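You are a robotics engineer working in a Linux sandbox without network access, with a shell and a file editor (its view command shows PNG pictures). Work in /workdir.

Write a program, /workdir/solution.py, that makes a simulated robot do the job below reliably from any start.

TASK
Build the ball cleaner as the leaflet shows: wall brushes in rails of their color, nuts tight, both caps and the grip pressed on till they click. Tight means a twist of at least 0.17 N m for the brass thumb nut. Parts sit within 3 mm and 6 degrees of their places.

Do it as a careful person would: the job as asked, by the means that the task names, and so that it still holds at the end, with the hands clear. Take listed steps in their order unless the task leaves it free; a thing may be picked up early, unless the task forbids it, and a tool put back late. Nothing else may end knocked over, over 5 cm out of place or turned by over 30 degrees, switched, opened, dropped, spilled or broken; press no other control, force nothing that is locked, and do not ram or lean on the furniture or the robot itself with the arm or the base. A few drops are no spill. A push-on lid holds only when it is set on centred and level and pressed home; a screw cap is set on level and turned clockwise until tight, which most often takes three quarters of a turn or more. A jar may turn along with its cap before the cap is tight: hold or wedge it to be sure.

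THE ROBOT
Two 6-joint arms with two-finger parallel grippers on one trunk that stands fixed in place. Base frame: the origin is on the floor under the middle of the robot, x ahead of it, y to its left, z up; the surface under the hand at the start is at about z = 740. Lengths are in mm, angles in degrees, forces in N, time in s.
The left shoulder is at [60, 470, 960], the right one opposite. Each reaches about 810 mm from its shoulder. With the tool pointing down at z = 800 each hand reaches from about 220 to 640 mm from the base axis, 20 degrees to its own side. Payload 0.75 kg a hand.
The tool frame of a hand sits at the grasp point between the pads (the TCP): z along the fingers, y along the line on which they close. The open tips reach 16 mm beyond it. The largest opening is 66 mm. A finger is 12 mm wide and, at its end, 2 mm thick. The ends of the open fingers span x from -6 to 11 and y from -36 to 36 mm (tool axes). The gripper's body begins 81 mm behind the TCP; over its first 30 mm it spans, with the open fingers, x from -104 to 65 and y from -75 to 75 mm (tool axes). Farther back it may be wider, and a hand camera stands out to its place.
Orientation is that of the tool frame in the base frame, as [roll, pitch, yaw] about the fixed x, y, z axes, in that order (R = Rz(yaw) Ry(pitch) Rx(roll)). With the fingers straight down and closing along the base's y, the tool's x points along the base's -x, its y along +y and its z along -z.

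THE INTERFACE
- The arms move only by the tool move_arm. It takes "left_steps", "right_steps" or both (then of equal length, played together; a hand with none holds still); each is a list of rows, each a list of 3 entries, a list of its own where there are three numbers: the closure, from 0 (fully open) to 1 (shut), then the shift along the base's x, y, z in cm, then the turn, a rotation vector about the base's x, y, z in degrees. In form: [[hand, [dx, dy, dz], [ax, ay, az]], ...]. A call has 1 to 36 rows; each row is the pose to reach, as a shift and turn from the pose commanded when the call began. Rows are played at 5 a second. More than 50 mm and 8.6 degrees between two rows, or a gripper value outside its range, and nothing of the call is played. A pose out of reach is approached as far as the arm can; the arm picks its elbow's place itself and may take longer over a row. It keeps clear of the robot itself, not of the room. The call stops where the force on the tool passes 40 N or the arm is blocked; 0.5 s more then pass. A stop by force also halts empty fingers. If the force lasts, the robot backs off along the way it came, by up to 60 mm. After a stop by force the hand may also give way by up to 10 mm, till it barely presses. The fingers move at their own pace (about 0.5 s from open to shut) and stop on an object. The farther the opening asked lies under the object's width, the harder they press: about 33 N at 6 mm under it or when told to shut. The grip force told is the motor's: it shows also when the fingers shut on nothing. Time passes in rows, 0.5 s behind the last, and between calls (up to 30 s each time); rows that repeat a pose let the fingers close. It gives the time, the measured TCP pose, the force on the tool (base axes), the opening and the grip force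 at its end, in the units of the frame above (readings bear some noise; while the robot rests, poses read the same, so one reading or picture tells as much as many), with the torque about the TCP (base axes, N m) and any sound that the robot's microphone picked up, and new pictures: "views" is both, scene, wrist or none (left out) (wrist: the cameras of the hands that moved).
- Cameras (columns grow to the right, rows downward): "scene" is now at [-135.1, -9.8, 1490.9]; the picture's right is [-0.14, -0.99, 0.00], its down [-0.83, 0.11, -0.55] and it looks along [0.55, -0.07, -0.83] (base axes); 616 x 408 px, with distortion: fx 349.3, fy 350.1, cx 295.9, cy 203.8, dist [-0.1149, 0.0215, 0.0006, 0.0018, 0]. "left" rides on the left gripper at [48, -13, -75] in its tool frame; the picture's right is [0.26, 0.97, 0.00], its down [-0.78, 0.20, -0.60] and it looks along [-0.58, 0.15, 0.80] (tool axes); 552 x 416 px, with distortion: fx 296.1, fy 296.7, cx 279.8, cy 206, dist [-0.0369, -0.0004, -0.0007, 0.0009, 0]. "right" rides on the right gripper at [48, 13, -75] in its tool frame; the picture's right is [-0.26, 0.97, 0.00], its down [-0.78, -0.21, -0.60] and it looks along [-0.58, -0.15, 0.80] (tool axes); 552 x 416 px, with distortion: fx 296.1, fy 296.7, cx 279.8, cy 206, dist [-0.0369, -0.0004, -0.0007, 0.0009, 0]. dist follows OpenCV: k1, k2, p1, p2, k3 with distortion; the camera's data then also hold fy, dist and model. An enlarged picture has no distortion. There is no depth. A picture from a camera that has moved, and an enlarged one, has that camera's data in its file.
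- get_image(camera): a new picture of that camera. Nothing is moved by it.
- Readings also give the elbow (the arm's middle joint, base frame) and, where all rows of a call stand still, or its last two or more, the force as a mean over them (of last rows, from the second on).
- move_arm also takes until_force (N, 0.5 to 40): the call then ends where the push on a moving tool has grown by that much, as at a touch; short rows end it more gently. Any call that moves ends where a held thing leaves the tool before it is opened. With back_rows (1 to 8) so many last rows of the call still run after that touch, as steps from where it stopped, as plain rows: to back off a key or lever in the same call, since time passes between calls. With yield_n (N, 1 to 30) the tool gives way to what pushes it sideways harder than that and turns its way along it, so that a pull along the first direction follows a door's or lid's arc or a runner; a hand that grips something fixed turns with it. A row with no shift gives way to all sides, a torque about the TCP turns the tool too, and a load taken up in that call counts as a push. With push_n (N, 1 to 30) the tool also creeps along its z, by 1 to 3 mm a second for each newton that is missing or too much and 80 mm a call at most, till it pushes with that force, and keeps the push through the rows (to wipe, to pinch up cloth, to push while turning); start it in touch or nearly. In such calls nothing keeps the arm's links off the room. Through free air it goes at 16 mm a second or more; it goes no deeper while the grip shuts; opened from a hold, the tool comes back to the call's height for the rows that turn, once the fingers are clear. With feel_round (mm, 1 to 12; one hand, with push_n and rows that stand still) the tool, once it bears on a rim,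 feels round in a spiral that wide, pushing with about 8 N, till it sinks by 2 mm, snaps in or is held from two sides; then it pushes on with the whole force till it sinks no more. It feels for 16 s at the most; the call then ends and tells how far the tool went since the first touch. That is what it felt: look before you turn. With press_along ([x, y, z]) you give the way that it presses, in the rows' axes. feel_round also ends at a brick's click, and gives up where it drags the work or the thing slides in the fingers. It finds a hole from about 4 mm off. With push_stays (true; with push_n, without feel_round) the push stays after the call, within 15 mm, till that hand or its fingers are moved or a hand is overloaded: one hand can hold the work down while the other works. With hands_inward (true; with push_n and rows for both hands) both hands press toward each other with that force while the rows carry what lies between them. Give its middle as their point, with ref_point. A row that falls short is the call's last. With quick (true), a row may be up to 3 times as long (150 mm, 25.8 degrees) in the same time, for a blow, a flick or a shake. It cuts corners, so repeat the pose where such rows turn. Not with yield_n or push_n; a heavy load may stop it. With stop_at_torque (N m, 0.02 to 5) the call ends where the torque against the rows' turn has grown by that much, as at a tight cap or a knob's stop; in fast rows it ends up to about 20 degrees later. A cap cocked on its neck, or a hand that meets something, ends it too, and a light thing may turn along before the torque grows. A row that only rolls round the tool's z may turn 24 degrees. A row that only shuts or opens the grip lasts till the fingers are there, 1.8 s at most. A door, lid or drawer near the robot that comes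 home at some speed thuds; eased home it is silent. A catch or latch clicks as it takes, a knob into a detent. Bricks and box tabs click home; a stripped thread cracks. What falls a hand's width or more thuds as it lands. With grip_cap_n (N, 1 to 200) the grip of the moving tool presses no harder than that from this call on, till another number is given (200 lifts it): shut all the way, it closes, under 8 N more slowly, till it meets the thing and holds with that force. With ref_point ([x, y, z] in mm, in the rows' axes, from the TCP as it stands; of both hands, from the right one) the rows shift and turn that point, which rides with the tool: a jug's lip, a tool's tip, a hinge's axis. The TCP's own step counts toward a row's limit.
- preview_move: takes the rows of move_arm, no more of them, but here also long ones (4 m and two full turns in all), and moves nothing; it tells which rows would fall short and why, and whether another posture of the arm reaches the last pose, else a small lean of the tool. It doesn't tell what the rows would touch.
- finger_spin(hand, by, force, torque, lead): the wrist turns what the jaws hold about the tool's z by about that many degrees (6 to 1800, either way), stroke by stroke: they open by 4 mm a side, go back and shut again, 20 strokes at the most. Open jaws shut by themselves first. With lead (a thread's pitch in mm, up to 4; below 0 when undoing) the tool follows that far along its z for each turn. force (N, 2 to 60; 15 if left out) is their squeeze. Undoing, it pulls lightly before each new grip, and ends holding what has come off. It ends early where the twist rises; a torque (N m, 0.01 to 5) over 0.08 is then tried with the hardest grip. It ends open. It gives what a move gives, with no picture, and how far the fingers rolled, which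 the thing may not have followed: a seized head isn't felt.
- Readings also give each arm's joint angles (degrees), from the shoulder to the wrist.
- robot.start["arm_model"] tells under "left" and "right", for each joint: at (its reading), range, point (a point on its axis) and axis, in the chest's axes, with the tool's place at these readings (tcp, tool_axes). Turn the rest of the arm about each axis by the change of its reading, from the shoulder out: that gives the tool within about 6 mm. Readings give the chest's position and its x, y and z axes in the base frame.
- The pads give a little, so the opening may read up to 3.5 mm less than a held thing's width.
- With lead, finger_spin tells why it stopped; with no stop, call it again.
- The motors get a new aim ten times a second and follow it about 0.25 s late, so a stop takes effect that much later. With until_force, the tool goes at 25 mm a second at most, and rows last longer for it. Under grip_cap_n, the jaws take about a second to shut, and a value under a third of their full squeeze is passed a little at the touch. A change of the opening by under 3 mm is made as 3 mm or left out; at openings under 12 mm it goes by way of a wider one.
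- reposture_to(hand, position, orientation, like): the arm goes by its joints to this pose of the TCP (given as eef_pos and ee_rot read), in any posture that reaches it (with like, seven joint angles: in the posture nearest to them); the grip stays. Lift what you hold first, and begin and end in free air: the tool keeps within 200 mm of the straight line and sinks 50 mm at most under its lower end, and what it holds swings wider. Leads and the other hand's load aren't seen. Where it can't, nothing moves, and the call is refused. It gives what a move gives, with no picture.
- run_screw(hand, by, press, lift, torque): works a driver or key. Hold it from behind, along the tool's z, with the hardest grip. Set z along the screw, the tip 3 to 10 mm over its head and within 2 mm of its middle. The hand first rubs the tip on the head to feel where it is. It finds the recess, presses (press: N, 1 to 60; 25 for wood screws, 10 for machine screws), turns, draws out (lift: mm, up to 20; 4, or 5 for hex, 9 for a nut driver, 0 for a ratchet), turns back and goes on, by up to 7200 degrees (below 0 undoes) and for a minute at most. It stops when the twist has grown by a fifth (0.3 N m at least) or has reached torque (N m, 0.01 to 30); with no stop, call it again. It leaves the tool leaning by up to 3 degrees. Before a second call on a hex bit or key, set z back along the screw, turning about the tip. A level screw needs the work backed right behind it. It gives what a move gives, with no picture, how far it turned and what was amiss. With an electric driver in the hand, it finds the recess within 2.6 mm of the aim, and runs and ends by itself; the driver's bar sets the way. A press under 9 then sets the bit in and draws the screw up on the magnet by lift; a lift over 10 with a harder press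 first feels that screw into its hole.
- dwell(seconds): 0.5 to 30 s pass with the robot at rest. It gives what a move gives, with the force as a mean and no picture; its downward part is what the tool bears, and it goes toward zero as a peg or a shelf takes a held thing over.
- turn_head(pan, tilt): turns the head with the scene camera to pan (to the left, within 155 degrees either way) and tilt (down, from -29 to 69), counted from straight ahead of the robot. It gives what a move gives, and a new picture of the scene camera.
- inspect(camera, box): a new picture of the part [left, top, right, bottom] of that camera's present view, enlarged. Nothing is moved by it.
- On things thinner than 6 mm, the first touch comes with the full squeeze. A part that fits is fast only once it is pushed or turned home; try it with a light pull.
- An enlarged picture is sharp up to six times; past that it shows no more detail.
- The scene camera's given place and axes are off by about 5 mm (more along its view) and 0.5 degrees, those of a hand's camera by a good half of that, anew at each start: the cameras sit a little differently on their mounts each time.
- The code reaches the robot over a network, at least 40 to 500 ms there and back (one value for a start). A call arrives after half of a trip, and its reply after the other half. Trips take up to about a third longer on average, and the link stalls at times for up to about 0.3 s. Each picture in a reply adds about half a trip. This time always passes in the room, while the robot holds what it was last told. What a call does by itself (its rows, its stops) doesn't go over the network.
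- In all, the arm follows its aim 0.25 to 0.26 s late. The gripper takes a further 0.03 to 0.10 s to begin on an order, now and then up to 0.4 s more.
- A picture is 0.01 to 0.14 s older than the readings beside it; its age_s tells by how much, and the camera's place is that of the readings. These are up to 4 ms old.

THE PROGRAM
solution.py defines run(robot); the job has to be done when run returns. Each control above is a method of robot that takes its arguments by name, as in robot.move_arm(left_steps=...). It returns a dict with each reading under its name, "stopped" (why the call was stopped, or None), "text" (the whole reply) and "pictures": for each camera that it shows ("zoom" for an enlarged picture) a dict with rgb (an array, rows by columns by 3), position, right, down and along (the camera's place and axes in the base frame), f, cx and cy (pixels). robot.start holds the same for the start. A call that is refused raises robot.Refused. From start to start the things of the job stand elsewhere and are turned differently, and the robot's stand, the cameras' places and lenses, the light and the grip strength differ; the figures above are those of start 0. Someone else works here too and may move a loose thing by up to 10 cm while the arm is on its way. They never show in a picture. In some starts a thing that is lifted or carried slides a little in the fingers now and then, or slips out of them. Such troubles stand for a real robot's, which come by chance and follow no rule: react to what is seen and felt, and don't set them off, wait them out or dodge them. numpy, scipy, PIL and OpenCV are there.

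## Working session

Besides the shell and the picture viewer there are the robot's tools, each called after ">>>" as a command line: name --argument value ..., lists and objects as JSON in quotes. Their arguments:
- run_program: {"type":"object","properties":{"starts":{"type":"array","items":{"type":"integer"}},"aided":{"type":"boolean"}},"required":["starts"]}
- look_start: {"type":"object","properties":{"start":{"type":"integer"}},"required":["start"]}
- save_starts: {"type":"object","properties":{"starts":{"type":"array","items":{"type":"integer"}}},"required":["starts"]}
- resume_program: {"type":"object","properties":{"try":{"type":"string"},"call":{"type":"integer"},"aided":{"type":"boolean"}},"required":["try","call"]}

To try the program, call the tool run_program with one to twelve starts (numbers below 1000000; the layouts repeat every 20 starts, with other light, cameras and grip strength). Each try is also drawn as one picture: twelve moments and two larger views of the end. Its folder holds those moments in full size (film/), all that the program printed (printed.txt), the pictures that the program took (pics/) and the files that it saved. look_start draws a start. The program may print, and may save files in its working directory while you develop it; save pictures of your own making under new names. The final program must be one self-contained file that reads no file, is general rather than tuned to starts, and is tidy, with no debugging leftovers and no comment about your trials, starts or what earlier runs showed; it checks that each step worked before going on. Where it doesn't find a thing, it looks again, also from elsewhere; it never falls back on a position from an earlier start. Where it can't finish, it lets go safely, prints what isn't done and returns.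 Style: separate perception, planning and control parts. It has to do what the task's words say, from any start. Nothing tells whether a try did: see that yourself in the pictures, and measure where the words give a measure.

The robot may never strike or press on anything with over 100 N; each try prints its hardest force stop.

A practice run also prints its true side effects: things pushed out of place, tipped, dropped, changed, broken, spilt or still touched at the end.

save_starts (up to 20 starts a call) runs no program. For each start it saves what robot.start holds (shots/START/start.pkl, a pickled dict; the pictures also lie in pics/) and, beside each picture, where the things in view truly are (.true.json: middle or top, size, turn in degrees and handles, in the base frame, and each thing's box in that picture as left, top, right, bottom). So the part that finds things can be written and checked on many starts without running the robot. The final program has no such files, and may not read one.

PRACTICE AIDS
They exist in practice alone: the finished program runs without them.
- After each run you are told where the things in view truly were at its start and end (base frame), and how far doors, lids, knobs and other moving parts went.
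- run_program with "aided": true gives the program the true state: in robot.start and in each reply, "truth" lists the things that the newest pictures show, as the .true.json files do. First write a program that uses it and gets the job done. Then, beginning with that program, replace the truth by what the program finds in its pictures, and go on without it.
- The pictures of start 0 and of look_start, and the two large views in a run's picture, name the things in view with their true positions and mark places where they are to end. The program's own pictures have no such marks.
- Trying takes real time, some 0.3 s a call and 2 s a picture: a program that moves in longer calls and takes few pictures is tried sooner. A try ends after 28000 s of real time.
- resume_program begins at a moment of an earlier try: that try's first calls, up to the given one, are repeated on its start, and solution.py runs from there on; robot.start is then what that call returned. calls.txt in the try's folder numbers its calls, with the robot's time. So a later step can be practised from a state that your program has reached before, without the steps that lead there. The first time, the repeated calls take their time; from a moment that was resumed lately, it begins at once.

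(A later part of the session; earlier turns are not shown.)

```bash
cd /workdir && cat src/f_control.py src/h_job.py
```

```text
# =============================================================================
# Control: moving two soft arms
# =============================================================================

FULL_SQUEEZE = 200


class Arm:
    """One arm: its readings, its estimated tool and camera, and the aim that its motors hold.

    A joint sags from its aim and rests anywhere within a friction band, so the aim has to lead it.
    Each move also scatters a little, so where the aim lies is learnt over several moves.
    """

    BAND = np.array([0.23, 0.74, 0.35, 0.04, 0.12, 0.17])
    SCATTER = 0.12
    SAG = np.array([0, 0.23, 0.2, 1.3, 1.3, 0]) / 100
    STIFFNESS = np.array([1.35, 3.9, 3.8, 0.8, 1.0, 0.25])
    READ_STIFFNESS = np.array([1.5, 2.0, 2.0, 0.45, 0.45, 0.25])
    REACH = 588.0

    def __init__(self, side, start, belief):
        self.side, self.sign = side, 1 if side == "left" else -1
        chest = pose(start["chest position"], np.transpose(start["chest axes"]))
        self.chain = Chain(start["arm_model"][side], chest)
        self.shoulder = self.chain.points[1]
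        # Whether the last joint counts clockwise or the other way, as seen along the fingers.
        self.sense = np.sign(self.chain.axes[5] @ self.chain.tool[:3, 2])
        self.linkage = Linkage(belief, self.chain, self.chain.rest)
        self.read(start)
        self.tool = Frame(belief, self.linkage, np.eye(4), spread(1.5, 1.5, 2, 0.5, 0.5, 0.5))
        mount = inverse(self.reading) @ Picture(start["pictures"][side]).read
        self.camera = Frame(belief, self.tool, mount, spread(3, 3, 3, 0.4, 0.4, 0.4))
        self.opening = self.width
        # The poses to which something has kept the tool from going.
        self.setbacks = []
        self.lose_aim()

    def read(self, reply):
        def value(name):
            return np.array(reply[f"{self.side}_{name}"], float)

        self.reading = pose(value("eef_pos"), Rotation.from_euler("xyz", value("ee_rot"), True).as_matrix())
        self.force, self.torque = value("force"), value("torque")
        self.width, self.squeeze = float(value("grip_width")), float(value("gripper_force"))
        rounded_joints = value("joint angles")[Chain.JOINTS]
        joints = self.chain.solve(self.reading, rounded_joints)
        self.joints = rounded_joints if joints is None else joints
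        self.linkage.read(self.joints)

    @property
    def closure(self):
        return float(np.clip(1 - self.opening / OPEN, 0, 1))

    @property
    def twist(self):
        """The torque with which the hand turns something clockwise."""
        return -self.torque @ self.reading[:3, 2]

    def lose_aim(self):
        """Guesses the aim anew after the robot has changed it by itself."""
        self.aim, self.unsure = self.joints + self.slack(), np.full(6, 0.4 ** 2)

    def learn_aim(self, moved, lead):
        """Takes in a free move: each joint that slid trails the aim by its lead."""
        slid = (np.abs(moved) > 0.1) & (np.abs(lead) > 0.01)
        slack = np.where(slid, lead, np.clip(self.aim - self.joints, -self.BAND, self.BAND))
        self.unsure = self.unsure + (0.02 + 0.01 * np.linalg.norm(moved[:5])) ** 2
        gain = self.unsure / (self.unsure + self.SCATTER ** 2)
        self.aim = self.aim + gain * (self.joints + slack - self.aim)
        self.unsure *= 1 - gain * slid

    def tool_at(self, joints):
        return self.chain.links(self.linkage.true_joints(joints))[0] @ self.tool.local

    def stretch(self, goal):
        """How far the wrist is from the shoulder with the tool at this pose."""
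        return np.linalg.norm(apply(goal, (0, 0, -200)) - self.shoulder)

    def bend(self, goal):
        """About how far the wrist is bent with the tool at this pose."""
        away, stretch = apply(goal, (0, 0, -200)) - self.shoulder, self.stretch(goal)
        upper, fore = np.linalg.norm(np.diff(self.chain.points[[1, 2, 4]], axis=0), axis=1)
        dip = np.arccos(np.clip((fore ** 2 + stretch ** 2 - upper ** 2) / (2 * fore * stretch), -1, 1)) \
            - np.arcsin(away[2] / stretch)
        forearm = np.r_[np.cos(dip) * away[:2] / np.linalg.norm(away[:2]), -np.sin(dip)]
        return np.degrees(np.arccos(np.clip(forearm @ goal[:3, 2], -1, 1)))

    def posture(self, goal, near=None):
        """Joint readings that put the tool truly at this pose, or None."""
        joints = self.linkage.solve(goal @ inverse(self.tool.local), self.chain.guess(goal) if near is None else near)
        if near is None and joints is not None:
            joints[5] = wrap(joints[5])
        low, high = self.chain.limits.T
        margin = 1 if near is None else -1
        return joints if joints is not None and np.all((joints > low + margin) & (joints < high - margin)) else None

    def line(self, goal, start=None, partly=False):
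        """Postures along a straight way of the tool from a posture to a pose, or `partly` as far as it goes."""
        way = [self.joints if start is None else start]
        first = self.tool_at(way[0])
        twist = pose_twist(inverse(first) @ goal)
        count = int(max(np.linalg.norm(twist[:3]) / 12, np.linalg.norm(twist[3:]) / 8)) + 1
        for share in np.arange(1, count + 1) / count:
            joints = self.posture(first @ twist_pose(share * twist), way[-1])
            if joints is None and not partly:
                raise Mishap(f"the {self.side} arm cannot reach {goal[:3, 3].round()}")
            way.append(way[-1] if joints is None else joints)
        return way

    def effort(self, way, speed):
        """How many rows each stretch of a way needs at a speed in mm for each row."""
        tools = [self.chain.links(joints)[0] for joints in way]
        steps = np.array([pose_twist(inverse(a) @ b) for a, b in zip(tools, tools[1:])])
        return np.maximum(np.linalg.norm(steps[:, :3], axis=1) / speed,
                          np.linalg.norm(steps[:, 3:], axis=1) / min(7.0, speed / 2.5)) + 1e-6

    def paced(self, way, speed):
        """One posture for each row, starting and ending gently."""
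        rows = np.r_[0, np.cumsum(self.effort(way, speed))]
        count = int(np.ceil(rows[-1] + 1.5))
        paces = np.minimum(1, np.minimum(np.arange(count) + 1, np.arange(count)[::-1] + 0.5) / 2)
        marks = np.cumsum(paces) / paces.sum() * rows[-1]
        return np.column_stack([np.interp(marks, rows, column) for column in np.transpose(way)])

    def leading(self, postures):
        """The aims that draw the joints through these postures against their friction."""
        aims, lead, resting = [], np.zeros(6), self.joints
        for joints in postures:
            moving = np.abs(joints - resting) > 0.05
            lead = np.where(moving, np.sign(joints - resting) * self.BAND, lead)
            resting = np.where(moving, joints, resting)
            aims.append(joints + lead)
        return aims

    def eased(self, aims):
        """Some aims, after as many more as it takes to get from the present aim to the first of them."""
        count = int(self.effort([self.aim, aims[0]], 40)[0])
        return [*np.linspace(self.aim, aims[0], count + 2)[1:-1], *aims]

    def straining(self, force):
        """How far the aim must lie beyond the joints to push with a force."""
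        tool, points, axes = self.chain.links(self.joints)
        bend = np.cross(axes, tool[:3, 3] - points) @ force / 1000 / self.STIFFNESS
        return bend + np.clip(bend, -self.BAND, self.BAND)

    def slack(self):
        """How far the aim lies from the joints, as the force reading tells."""
        points, axes = self.chain.links(self.joints)[1:]
        torques = np.r_[np.cross(axes, points[4] - points)[:3] @ self.force / 1000, axes[3:] @ self.torque]
        return -torques / self.READ_STIFFNESS

    def rows(self, aims):
        """The aims as rows of move_arm."""
        start, *tools = (self.chain.links(aim - self.SAG * self.chain.levers(aim))[0] for aim in [self.aim, *aims])
        return [[self.closure, ((tool - start)[:3, 3] / 10).tolist(),
                 turn_vector(tool[:3, :3] @ start[:3, :3].T).tolist()] for tool in tools]

    def lumps(self):
        """The arm and the hand as lumps that can hide things, with their poses."""
        points = self.chain.links(self.joints)[1]
        limbs = [(Wedge(np.vstack([points[a] + 38 * CUBE, points[b] + 38 * CUBE])), np.eye(4))
                 for a, b in ((1, 2), (2, 4))]
        return limbs + [(lump, self.tool.pose) for lump in PALM]


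class Body:
    """The robot's controls; every reply updates both arms and the count of parts that clicked home."""

    def __init__(self, robot, belief):
        self.robot = robot
        self.left, self.right = self.arms = [Arm(side, robot.start, belief) for side in ("left", "right")]
        self.clicks = 0

    def call(self, control, **arguments):
        try:
            reply = getattr(self.robot, control)(**arguments)
        except self.robot.Refused as refusal:
            raise Mishap(f"{control} was refused: {refusal}") from refusal
        if "left_eef_pos" in reply:
            for arm in self.arms:
                arm.read(reply)
        heard = str(reply.get("heard"))
        self.clicks += heard.count("snap") + heard.count("click") - heard.count("pop")
        return reply

    def play(self, tracks, **limits):
        """Plays a list of aims for each arm; returns why they were stopped, or None."""
        length = max(len(aims) for aims in tracks.values())
        tracks = {arm: list(aims) + [aims[-1]] * (length - len(aims)) for arm, aims in tracks.items()}
        first, stopped = 0, None
        while first < length and not stopped:
            last = min(length, first + 36)
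            reply = self.call("move_arm", **{f"{arm.side}_steps": arm.rows(aims[first:last])
                                             for arm, aims in tracks.items()}, **limits)
            stopped = reply["stopped"] or ("out of reach" if "out of reach" in reply["text"] else None)
            for arm, aims in tracks.items():
                arm.aim = aims[last - 1]
                if stopped:
                    arm.lose_aim()
            first = last
        return stopped

    def follow(self, ways, speed, free=True):
        """Draws the arms along ways of postures, through `free` air or not; returns why they were stopped."""
        tracks = {arm: arm.eased(arm.leading(arm.paced(way, speed))) for arm, way in ways.items()}
        before = {arm: arm.joints for arm in ways}
        stopped = self.play(tracks)
        if free and not stopped:
            for arm, way in ways.items():
                arm.learn_aim(arm.joints - before[arm], tracks[arm][-1] - way[-1])
        return stopped

    def strain(self, arm, aim):
        """Eases the aim of an arm that bears on something to a new one."""
        return self.play({arm: [*np.linspace(arm.aim, aim, 5)[1:], aim]})

    def grip(self, arm, opening):
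        """Opens or shuts a hand that stands still."""
        arm.opening = min(opening, OPEN)
        self.play({arm: [arm.aim] * 3}, grip_cap_n=FULL_SQUEEZE)

    def roll(self, arm, angle, pace=22, aim=None, **limits):
        """Waits for the fingers, takes up an aim and rolls to a clockwise angle; returns why it was stopped."""
        start = arm.aim if aim is None else aim
        end = np.r_[start[:5], arm.sense * angle]
        return self.play({arm: [arm.aim, *np.linspace(start, end, int(abs(end - start)[5] / pace) + 2)]}, **limits)


# =============================================================================
# The job: the leaflet's steps, each checked and tried again where needed
# =============================================================================

TRIES = 8
CRANK_SLACKS, CRANK_LIMIT = (2, 2.5, 3.5, 3.5), 4.5
# The tub may wander this far from the workplace before it is drawn back.
TUB_SLACK = 40


class Job:
    """Builds the ball cleaner; `fitted` lists the parts that are done, each with its step."""

    def __init__(self, robot):
        belief = Belief()
        self.body = Body(robot, belief)
        self.scene = Scene(self.body, belief)
        self.planner = Planner(self.body.arms, self.scene)
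        self.skills = Skills(self.body, self.scene)
        self.fitted = []

    def views(self, last):
        """Yields shots with the area to search in each: round a spot and all over, from the head and the hands."""
        for area in [Area(last, (130, 130))] + TILES:
            yield self.scene.zoom(on_table(area, 30), 25), area
        tub = self.scene.tub.pose[:2, 3]
        spots = [last, tub] + [tub + polar(140, angle) for angle in (0, 90, -90)] \
            + [board.pose[:2, 3] for board in self.scene.named("board")]
        for arm, goal, spot in self.planner.lookouts(spots):
            yield self.skills.peer(arm, goal), Area(spot, (110, 110))

    def find(self, thing, seats):
        """Clears the view, checks where all things are, and searches for one that is missing."""
        last = thing.pose[:2, 3]
        hints = [seat for seat in seats if np.linalg.norm(seat[:2, 3] - last) < 20]
        for survey in SURVEYS[:3]:
            self.skills.park()
            self.scene.survey(*survey)
            if thing.parent or any(self.scene.hunt(thing, *view, hints) for view in self.views(last)):
                return
        raise Halt(f"the {thing.name} is nowhere to be seen")

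    def persist(self, action, thing, *step):
        """Does something with a thing, for a step of the leaflet or not, and tries it again after a mishap."""
        mishap = None
        for _ in range(TRIES):
            try:
                if mishap or not thing.parent:
                    self.find(thing, self.planner.sitting_poses(thing, *step) if step else [])
                    self.fetch(self.scene.tub, TUB_SLACK)
                return action(thing, *step)
            except Mishap as trouble:
                print(f"Trouble: {trouble}.")
                mishap = trouble
        raise Halt(mishap)

    def empty_hands(self):
        """Sets down on the table what the hands hold."""
        for arm in self.body.arms:
            part = self.skills.held(arm)
            if part is not None:
                self.skills.set_down(arm, part, self.planner.place(arm, part, []))

    def fetch(self, tub, slack=12):
        """Draws the tub to the workplace if it is farther from there than `slack`; a long pull also turns it."""
        goal = self.scene.table.pose @ WORKPLACE
        for _ in range(3):
            distance = np.linalg.norm((tub.pose - goal)[:2, 3])
            if tub.parent and distance > slack:
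                self.empty_hands()
                arm, grasp = self.planner.hold(tub, self.planner.handles(distance))
                self.skills.drag(arm, tub, grasp, goal if distance > FAR else pose(goal[:3, 3], tub.pose[:3, :3]))

    def carry(self, part, step):
        """Takes a part to its seat, or to a stop on the way; a close look at it may end that early."""
        arm = self.skills.holder(part)
        if arm is None:
            try:
                arm, grasp = self.planner.pick(part, step)
            except Mishap:
                part.miss()
                raise
            self.skills.approach(arm, part, grasp)
            if self.planner.seat_of(part, step) \
                    or part.name in LOOKALIKES and self.scene.realign(self.scene.hand_shot(arm), part):
                return
            self.skills.take(arm, part)
        place = self.planner.place(arm, part, self.planner.seats(part, step))
        if place.base is self.scene.table:
            self.skills.set_down(arm, part, place)
        else:
            clicks = self.body.clicks
            self.skills.insert(arm, part, place)
            part.fast = self.body.clicks > clicks
            self.skills.release(arm, part, place)

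    def press_home(self, part):
        """Presses a part on, and any other one that has come off meanwhile, until all have clicked."""
        pressed = list(dict.fromkeys([part] + [other for other, step in self.fitted[::-1] if step.finish == "pressed"]))
        for target in pressed[:1] + pressed:
            if self.body.clicks < len(pressed) and target.name == "grip":
                arm, grasp = self.planner.hold(target, swivels(target))
                self.skills.steer(arm, target, grasp, press=True)
            elif self.body.clicks < len(pressed):
                arm, grasp = self.planner.hold(target, pokes(target))
                self.skills.poke(arm, target, grasp)
        if self.body.clicks < len(pressed):
            raise Mishap(f"the {part.name} does not click")

    def point_crank(self, grip):
        """Turns the crank by its grip until it points as in the leaflet; once it is capped, only if it must."""
        capped = any(step.part == "shaft cap" for _, step in self.fitted)
        for slack in CRANK_SLACKS[2 * capped:]:
            if self.planner.crank_error(grip.parent) > slack:
                arm, grasp = self.planner.hold(grip, swivels(grip))
                self.skills.steer(arm, grip, grasp, press=False)
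        if self.planner.crank_error(grip.parent) > CRANK_LIMIT:
            raise Mishap("the crank does not point as in the leaflet")

    def fit(self, part, step):
        """Does what is still to do for a step."""
        for _ in range(5):
            if not part.fast and (self.skills.holder(part) or not self.planner.seat_of(part, step)):
                self.carry(part, step)
        if not part.fast:
            place = self.planner.seat_of(part, step)
            if place is None:
                raise Mishap(f"the {part.name} does not sit right")
            part.ride_on(place.base)
        if step.finish == "screwed":
            arm, grasp = self.planner.hold(part, SPINS)
            place = min(self.planner.seats(part, step), key=lambda place: np.linalg.norm(place.offset_of(part)))
            self.skills.screw(arm, part, grasp, place)
        if step.finish == "pressed":
            self.press_home(part)
        if part.name == "grip":
            self.point_crank(part)

    def do(self, step):
        spare = [part for part in self.scene.kit
                 if part.name == step.part and all(part is not other for other, _ in self.fitted)]
        part = max(spare, key=lambda part: part.pose[0, 3] if part.parent else 0)
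        self.persist(self.fit, part, step)
        self.fitted.append((part, step))

    def prepare(self):
        """Finds the kit, from more sides as long as something is missing, and brings the tub within reach."""
        for arm in self.body.arms:
            self.scene.calibrate(arm, Picture(self.body.robot.start["pictures"][arm.side]))
        self.skills.park()
        for survey in SURVEYS:
            self.scene.survey(*survey)
            if not self.scene.missing:
                break
        self.persist(self.fetch, self.scene.tub)

    def check(self):
        """Points the crank anew and presses its cap anew if they need it, and looks the cleaner over."""
        for part, step in self.fitted[-2:]:
            self.persist(self.fit, part, step)
        self.skills.park()
        shot = self.scene.review(self.scene.tub)
        gone = [part.name for part, _ in self.fitted[::-1] if self.scene.measure(shot, part) is False]
        if gone:
            raise Halt(f"not to be seen in its place: {', '.join(gone)}")

    def build(self):
        self.prepare()
        for step in LEAFLET:
            self.do(step)
        self.check()

    def wind_up(self):
        """Sets down what is still held, and takes the hands out of the way."""
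        for _ in range(3):
            try:
                self.empty_hands()
                self.skills.park()
                return
            except Halt as trouble:
                print(f"Trouble: {trouble}.")


def run(robot):
    job = Job(robot)
    try:
        job.build()
        print("The ball cleaner is built.")
    except Halt as reason:
        job.wind_up()
        print(f"Stopped: {reason}.")
        for step in LEAFLET[len(job.fitted):]:
            print(f"Not done: the {step.part}.")
```

```bash
cd /workdir && cat src/g_skills.py
```

```text
# =============================================================================
# Control: moves that are guided by pictures
# =============================================================================

# Sideways offsets at which a part is tried on its seat, one after another.
PROBES = np.array([(0, 0)] * 3 + [polar(0.8 + 0.11 * i, 137.5 * i) for i in range(15)])
# The crank's square is also tried at these turns.
PROBE_TURNS = np.diff([0, 0, 0, 0, 5, -5, 0, 10, -10, 5, -5, 0, 15, -15, 0, 20, -20, 10, 0])
CRANK_PLAY = spread(0.3, 0.3, 0.5, 2, 0.3, 3)
PRESS_FORCES = (10, 15, 19, 23, 28, 33)
ROLL, STROKES, DROP_PER_STROKE, NUT_SQUEEZE = 160, 14, 0.9, 22
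# In N m: the rise that ends a stroke, the twist that is aimed at, and the least that is tight beyond the friction.
NUT_RISE, NUT_TWIST, NUT_TIGHT = 0.19, 0.39, 0.3
NEAREST_AIM = 222.0
CLEARANCE = 22.0


class Skills:
    """Carrying, taking, setting in, pressing and screwing, on top of the arms and the scene."""

    def __init__(self, body, scene):
        self.body, self.scene = body, scene

    def held(self, arm):
        return next((thing for thing in self.scene.things if thing.parent is arm.tool), None)

    def holder(self, part):
        return next((arm for arm in self.body.arms if part.parent is arm.tool), None)

    def outline(self, arm):
        """Points of the fingertips and of what they hold, in the tool's frame."""
        tips = np.array([(3, side * (arm.width / 2 + 3), 17) for side in (-1, 1)])
        part = self.held(arm)
        return tips if part is None else np.vstack([tips, apply(inverse(arm.tool.pose), part.corners)])

    def bulk(self, arm):
        return np.vstack([self.outline(arm), PALM_CORNERS])

    def raised(self, arm, goal, lowest):
        """A pose over `goal` with all of the hand and its load above a height, drawn in to stay in reach."""
        goal = lifted(goal, max(0, lowest - apply(goal, self.bulk(arm))[:, 2].min()))
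        while arm.stretch(goal) > arm.REACH:
            inward = (arm.shoulder - apply(goal, (0, 0, -200))) * (1, 1, 0)
            goal = pose(3 * inward / np.linalg.norm(inward)) @ goal
        return goal

    def route(self, arm, goal):
        """Postures that take the hand up, over all that stands on its way, and down to a pose."""
        end = arm.posture(goal)
        if end is None:
            raise Mishap(f"the {arm.side} arm cannot reach {goal[:3, 3].round()}")
        swept = np.vstack([apply(arm.tool_at(joints), self.bulk(arm)) for joints in np.linspace(arm.joints, end, 20)])
        lowest = self.scene.table.pose[2, 3] + CLEARANCE
        for thing in self.scene.things:
            corners = thing.corners
            near = np.all((swept > corners.min(0) - 45)[:, :2] & (swept < corners.max(0) + 45)[:, :2], axis=1)
            if thing.parent is not arm.tool and np.any(near & (swept[:, 2] < corners[:, 2].max() + 60)):
                lowest = max(lowest, corners[:, 2].max() + CLEARANCE)
        rise = arm.line(self.raised(arm, arm.tool.pose, lowest), partly=True)
        sink = arm.line(self.raised(arm, goal, lowest), end, partly=True)[::-1]
        middle = [arm.posture(self.raised(arm, arm.tool_at(joints), lowest), joints)
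                  for joints in np.linspace(rise[-1], sink[0], 16)[1:-1]]
        return rise + [joints for joints in middle if joints is not None] + sink

    def parking(self, arms):
        """Ways to the side of the table for those of some arms that are not there."""
        goals = {arm: hand_pose((340, arm.sign * 540, 960)) for arm in arms}
        return {arm: self.route(arm, goal) for arm, goal in goals.items()
                if np.linalg.norm((arm.tool.pose - goal)[:3, 3]) > 60}

    def move(self, ways, speed=32, free=True):
        """Follows ways, and checks that nothing stopped the arms and that they still hold their loads."""
        stopped = self.body.follow(ways, speed, free) if ways else None
        for arm in ways:
            part = self.held(arm)
            if part is not None and (arm.width < part.grasp.width - 6 or "left the tool" in str(stopped)):
                part.lose()
                raise Mishap(f"the {part.name} slipped out of the fingers")
        if stopped:
            for arm, way in ways.items():
                arm.setbacks.append(arm.tool_at(way[-1]))
            raise Mishap(f"a move was stopped: {stopped}")

    def park(self):
        """Lets go of what the hands only pinch, and takes them out of the way."""
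        for arm in self.body.arms:
            if self.held(arm) is None and arm.opening < arm.width - 1:
                self.body.grip(arm, arm.width + 10)
        self.move(self.parking(self.body.arms))

    def travel(self, arm, goal):
        """Takes a hand to a pose, with the other one out of its way."""
        ways = self.parking([other for other in self.body.arms if other is not arm])
        if arm.sign * goal[1, 3] < 120:
            self.move(ways)
            ways = {}
        self.move({arm: self.route(arm, goal), **ways})

    def settle(self, arm, goal, within=1.0, tries=3):
        """Goes straight to a pose and trims until the fingertips and their load are there within some mm."""
        points = self.outline(arm)
        for _ in range(tries):
            miss = apply(goal, points) - apply(arm.tool.pose, points)
            if np.linalg.norm(miss * (1, 1, 0.4), axis=1).max() < within:
                return
            self.move({arm: arm.line(goal)}, 12)
            if (arm.tool.pose - goal)[2, 3] > 3 and arm.force[2] > 9:
                arm.lose_aim()
                arm.setbacks.append(goal)
                raise Mishap("something is in the way")

    def rise(self, arm, height):
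        self.move({arm: arm.line(self.raised(arm, lifted(arm.tool.pose, height), 0), partly=True)}, 12)

    def look(self, arm, *things):
        """Measures things with what they stand on; the head helps with large loads and where the hand fails."""
        base, target, load = things[0].root, things[-1], self.held(arm)
        order = list(dict.fromkeys([base, *self.scene.turning_with(things[0]), *things]))
        shot = self.scene.hand_shot(arm)
        views = [{thing: self.scene.measure(shot, thing) for thing in order}]
        if False in (views[0][base], views[0][target]) or target is load and load.size > 200:
            shot = self.scene.zoom(np.vstack([thing.corners for thing in order]))
            views.append({thing: self.scene.measure(shot, thing) for thing in order})
        if base is self.scene.tub and not views[0][base] and views[-1][base] is False:
            raise Mishap("the tub is not where it was")
        if not any(view[target] for view in views) and any(view[target] is False for view in views):
            if target is load:
                load.loosen(load.doubt)
            else:
                target.miss()
            raise Mishap(f"the {target.name} is not where it was")

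    def peer(self, arm, goal):
        """A picture from an empty hand at a pose."""
        arm.opening = OPEN
        self.travel(arm, goal)
        shot = self.scene.hand_shot(arm)
        for base in self.scene.things:
            if base.name in BASES:
                self.scene.measure(shot, base)
        return shot

    def approach(self, arm, thing, grasp):
        """Brings the fingers just over a thing, looking at it on the way."""
        arm.opening = grasp.opening
        above = np.clip(thing.top - (thing.pose @ grasp.frame)[2, 3], -6, 14) + 12
        self.travel(arm, lifted(thing.pose @ grasp.tool, above + 25))
        self.look(arm, thing)
        self.settle(arm, lifted(thing.pose @ grasp.tool, above), 1.5)
        self.look(arm, thing)
        thing.grasp = grasp

    def holding(self, arm, thing):
        """Tells whether shut fingers are as far apart as a thing is wide."""
        return abs(arm.width + 1.3 - thing.grasp.width) < 4

    def pinch(self, arm, thing):
        """Shuts the fingers on a thing that they have approached."""
        self.settle(arm, thing.pose @ thing.grasp.tool, 1.2)
        self.body.grip(arm, 0)
        thing.root.loosen(standing(1.5, 0.5))
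        if not self.holding(arm, thing):
            thing.miss()
            raise Mishap(f"the fingers missed the {thing.name}")

    def take(self, arm, part):
        """Takes a part and lifts it straight up, off what holds it."""
        self.pinch(arm, part)
        part.ride_on(arm.tool)
        grasp = part.grasp
        part.doubt = carried(grasp.frame, spread(3, 0.3, 3, 1, 6, 2))
        part.loosen(carried(grasp.frame, spread(0.7, 3, 0.7, 3, 1.5, 3 if grasp.flat else 1)))
        off = pose_twist(inverse(grasp.frame) @ grasp.tool @ part.local @ grasp.frame)
        fixed = [1, 3, 5] if grasp.flat else [1, 3]
        part.constrain(adjoint(inverse(grasp.frame))[fixed], -off[fixed], [0.25, 0.7, 1.0][:len(fixed)])
        arm.unsure += 0.15 ** 2
        self.rise(arm, 28)
        self.look(arm, part)

    def lower(self, arm, part, place, aside=(0, 0)):
        """Lowers a held part in short steps, so that it never bears hard on anything; returns its offset."""
        lowest = place.leave - 3
        while True:
            height = max(place.offset_of(part)[2] - 7, lowest)
            self.move({arm: arm.line(place.tool_for(part, height, aside))}, 5, free=False)
            offset = place.offset_of(part)
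            if offset[2] > height + (2.2 if arm.force[2] > 4.5 else 5.5) or height == lowest:
                return offset

    def insert(self, arm, part, place):
        """Brings a held part over its seat and down into it; where it catches, it is lifted and tried anew."""
        self.travel(arm, place.tool_for(part, place.entry + HOVER))
        part.loosen(0.03 * part.doubt)
        self.look(arm, place.base, part)
        height, drift = place.entry, np.zeros(2)
        for count, probe in enumerate(PROBES):
            if part.name == "crank":
                place.base.shift(upright(yaw=PROBE_TURNS[count]))
            inside = height < place.entry - 4
            aside = np.zeros(2) if inside else probe - drift
            self.move({arm: arm.line(place.tool_for(part, height + (2.5 if inside else 6.5), aside))}, 12)
            if count % 3 == 0:
                part.loosen(0.03 * part.doubt if count else 0)
                self.look(arm, place.base, part)
            if not inside:
                self.move({arm: arm.line(place.tool_for(part, height + 2.5, aside))}, 12)
            offset = self.lower(arm, part, place, aside)
            if offset[2] < place.leave + 2.5:
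                return
            height = min(offset[2], place.entry + 3)
            drift += (np.clip(offset[:2] - aside, -1.5, 1.5) - drift) / (count + 2)
        raise Mishap(f"the {part.name} does not go in")

    def set_down(self, arm, part, place):
        """Lays a held part on the table."""
        self.travel(arm, place.tool_for(part, 25))
        self.look(arm, part)
        self.settle(arm, place.tool_for(part, 7), 1.5)
        self.lower(arm, part, place)
        self.release(arm, part, place)
        part.doubt = carried(pose(rotation=place.seat[:3, :3].T), standing(4, 3))

    def back_off(self, arm, thing):
        """Opens the fingers round a thing, rises clear of it and looks at it."""
        self.body.grip(arm, thing.grasp.width + 8)
        self.rise(arm, min(thing.top - apply(arm.tool.pose, PINCH)[2], 20) + 25)
        self.look(arm, thing)

    def release(self, arm, part, place):
        """Lets go of a part at a place, and measures how it sits."""
        yaw = 2 if part.period else 0.01
        sitting = lifted(place.seat, 0 if part.fast else place.rest)
        part.put(place.base, sitting, spread(0.7, 0.7, 2 + (place.leave - place.rest) / 4, 1, 1, yaw))
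        part.doubt = spread(2, 2, 4 + place.leave / 2, 3, 3, 2.5 * yaw)
        part.root.loosen(standing(0.7, 0.3))
        self.back_off(arm, part)
        play = min(2, 100 / part.size)
        part.doubt = CRANK_PLAY if part.name == "crank" else spread(0.5, 0.5, 0.5, play, play, min(play, yaw))

    def bear_down(self, arm, part, touch):
        """Pushes straight down from a pose, harder and harder, until a part clicks home."""
        clicks = self.body.clicks
        self.move({arm: arm.line(lifted(touch, -2))}, 5, free=False)
        for force in PRESS_FORCES:
            posture = arm.line(lifted(touch, (arm.tool.pose - touch)[2, 3]))[-1]
            if self.body.clicks > clicks or self.body.strain(arm, posture + arm.straining((0, 0, -force))):
                break
        part.fast |= self.body.clicks > clicks
        self.body.strain(arm, arm.joints)
        part.root.loosen(standing(0.7, 0.3))

    def poke(self, arm, part, grasp):
        """Presses on the top of a part with shut fingers."""
        self.approach(arm, part, grasp)
        touch = part.pose @ grasp.tool
        self.settle(arm, lifted(touch, 4), 0.8)
        self.bear_down(arm, part, touch)
        part.loosen(spread(0.5, 0.5, 3, 1, 1, 0.01))
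        self.rise(arm, 25)

    def steer(self, arm, grip, grasp, press):
        """Pinches the grip, presses it down its pin if told to, and points the crank as in the leaflet."""
        self.approach(arm, grip, grasp)
        self.pinch(arm, grip)
        crank, rotor = grip.parent, grip.parent.parent
        if press:
            self.bear_down(arm, grip, arm.tool.pose)
            grip.shift(pose((0, 0, CRANK_TOP - grip.local[2, 3])))
        rotor.shift(upright(yaw=-yaw_of(rotor.local @ crank.local)))
        for _ in range(2):
            self.move({arm: arm.line(grip.pose @ grasp.tool)}, 5, free=False)
        rotor.loosen(spread(0.3, 0.3, 0.3, 1, 1, 2))
        crank.loosen(spread(0.3, 0.3, 0.5, 1.5, 0.5, 1))
        grip.loosen(spread(0.2, 0.2, 1.5, 0.5, 0.5, 0.01))
        self.back_off(arm, grip)

    def stroke(self, arm, nut, place):
        """Rolls the open hand back round a nut, and turns the nut on; tells whether it began to hold against that."""
        arm.opening = nut.grasp.width + 10
        self.body.roll(arm, -ROLL, grip_cap_n=FULL_SQUEEZE)
        self.look(arm, nut)
        height = np.clip(place.offset_of(nut)[2], 0, place.leave)
        yaw = yaw_of(inverse(place.pose) @ arm.tool.pose @ inverse(nut.grasp.tool))
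        goal = place.pose @ upright(z=height, yaw=yaw) @ nut.grasp.tool
        self.settle(arm, goal, 0.8, 2)
        arm.opening = 0
        sinking = arm.leading(arm.line(lifted(goal, -1.5)))[-1]
        stopped = self.body.roll(arm, ROLL, 18, sinking, grip_cap_n=NUT_SQUEEZE, stop_at_torque=NUT_RISE)
        nut.shift(pose((0, 0, -min(height, DROP_PER_STROKE))))
        nut.loosen(spread(0.1, 0.1, 0.7, 0.3, 0.3, 0.01))
        nut.root.loosen(standing(1, 0.5))
        return bool(stopped) or arm.twist > NUT_RISE + 0.05 or not self.holding(arm, nut)

    def wrench(self, arm, nut):
        """Takes a nut anew and twists it in small steps, past a pair of its flats; returns the greatest torque."""
        self.back_off(arm, nut)
        self.approach(arm, nut, nut.grasp)
        self.pinch(arm, nut)
        twists = [0]
        while twists[-1] < NUT_TWIST and self.holding(arm, nut) and (len(twists) < 11 or twists[-1] > max(twists[:-1])):
            self.body.roll(arm, arm.sense * arm.aim[5] + 5)
            twists.append(arm.twist)
        self.body.strain(arm, arm.joints)
        return max(twists)

    def screw(self, arm, nut, grasp, place):
        """Turns a nut down its stud in strokes of the wrist, and makes it tight."""
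        nut.fast = True
        self.approach(arm, nut, grasp)
        tight = any(self.stroke(arm, nut, place) and self.wrench(arm, nut) > NUT_TIGHT for _ in range(STROKES))
        self.back_off(arm, nut)
        if not tight or place.offset_of(nut)[2] > 3:
            raise Mishap(f"the {nut.name} does not get tight")

    def draw(self, arm, tool):
        """Draws what the fingers pinch to a pose, leading it by as much as it lags, and lets the arm go slack."""
        lag = np.zeros(6)
        for _ in range(4):
            aims = [joints + lag for joints in arm.paced(arm.line(tool), 12)]
            aims = [aim for aim in aims if arm.chain.links(aim)[0][0, 3] > NEAREST_AIM]
            if not aims or self.body.play({arm: aims}) or np.linalg.norm((arm.tool.pose - tool)[:2, 3]) < 5:
                break
            lag = 0.9 * (arm.aim - arm.joints)
        self.body.strain(arm, arm.joints)

    def drag(self, arm, tub, grasp, goal):
        """Slides the tub over the table."""
        self.approach(arm, tub, grasp)
        self.pinch(arm, tub)
        self.draw(arm, goal @ grasp.tool)
        moved = inverse(tub.parent.pose) @ arm.tool.pose @ inverse(grasp.tool)
        tub.put(tub.parent, upright(*moved[:2, 3], 0, yaw_of(moved)), standing(8, 6))
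        self.back_off(arm, tub)
```

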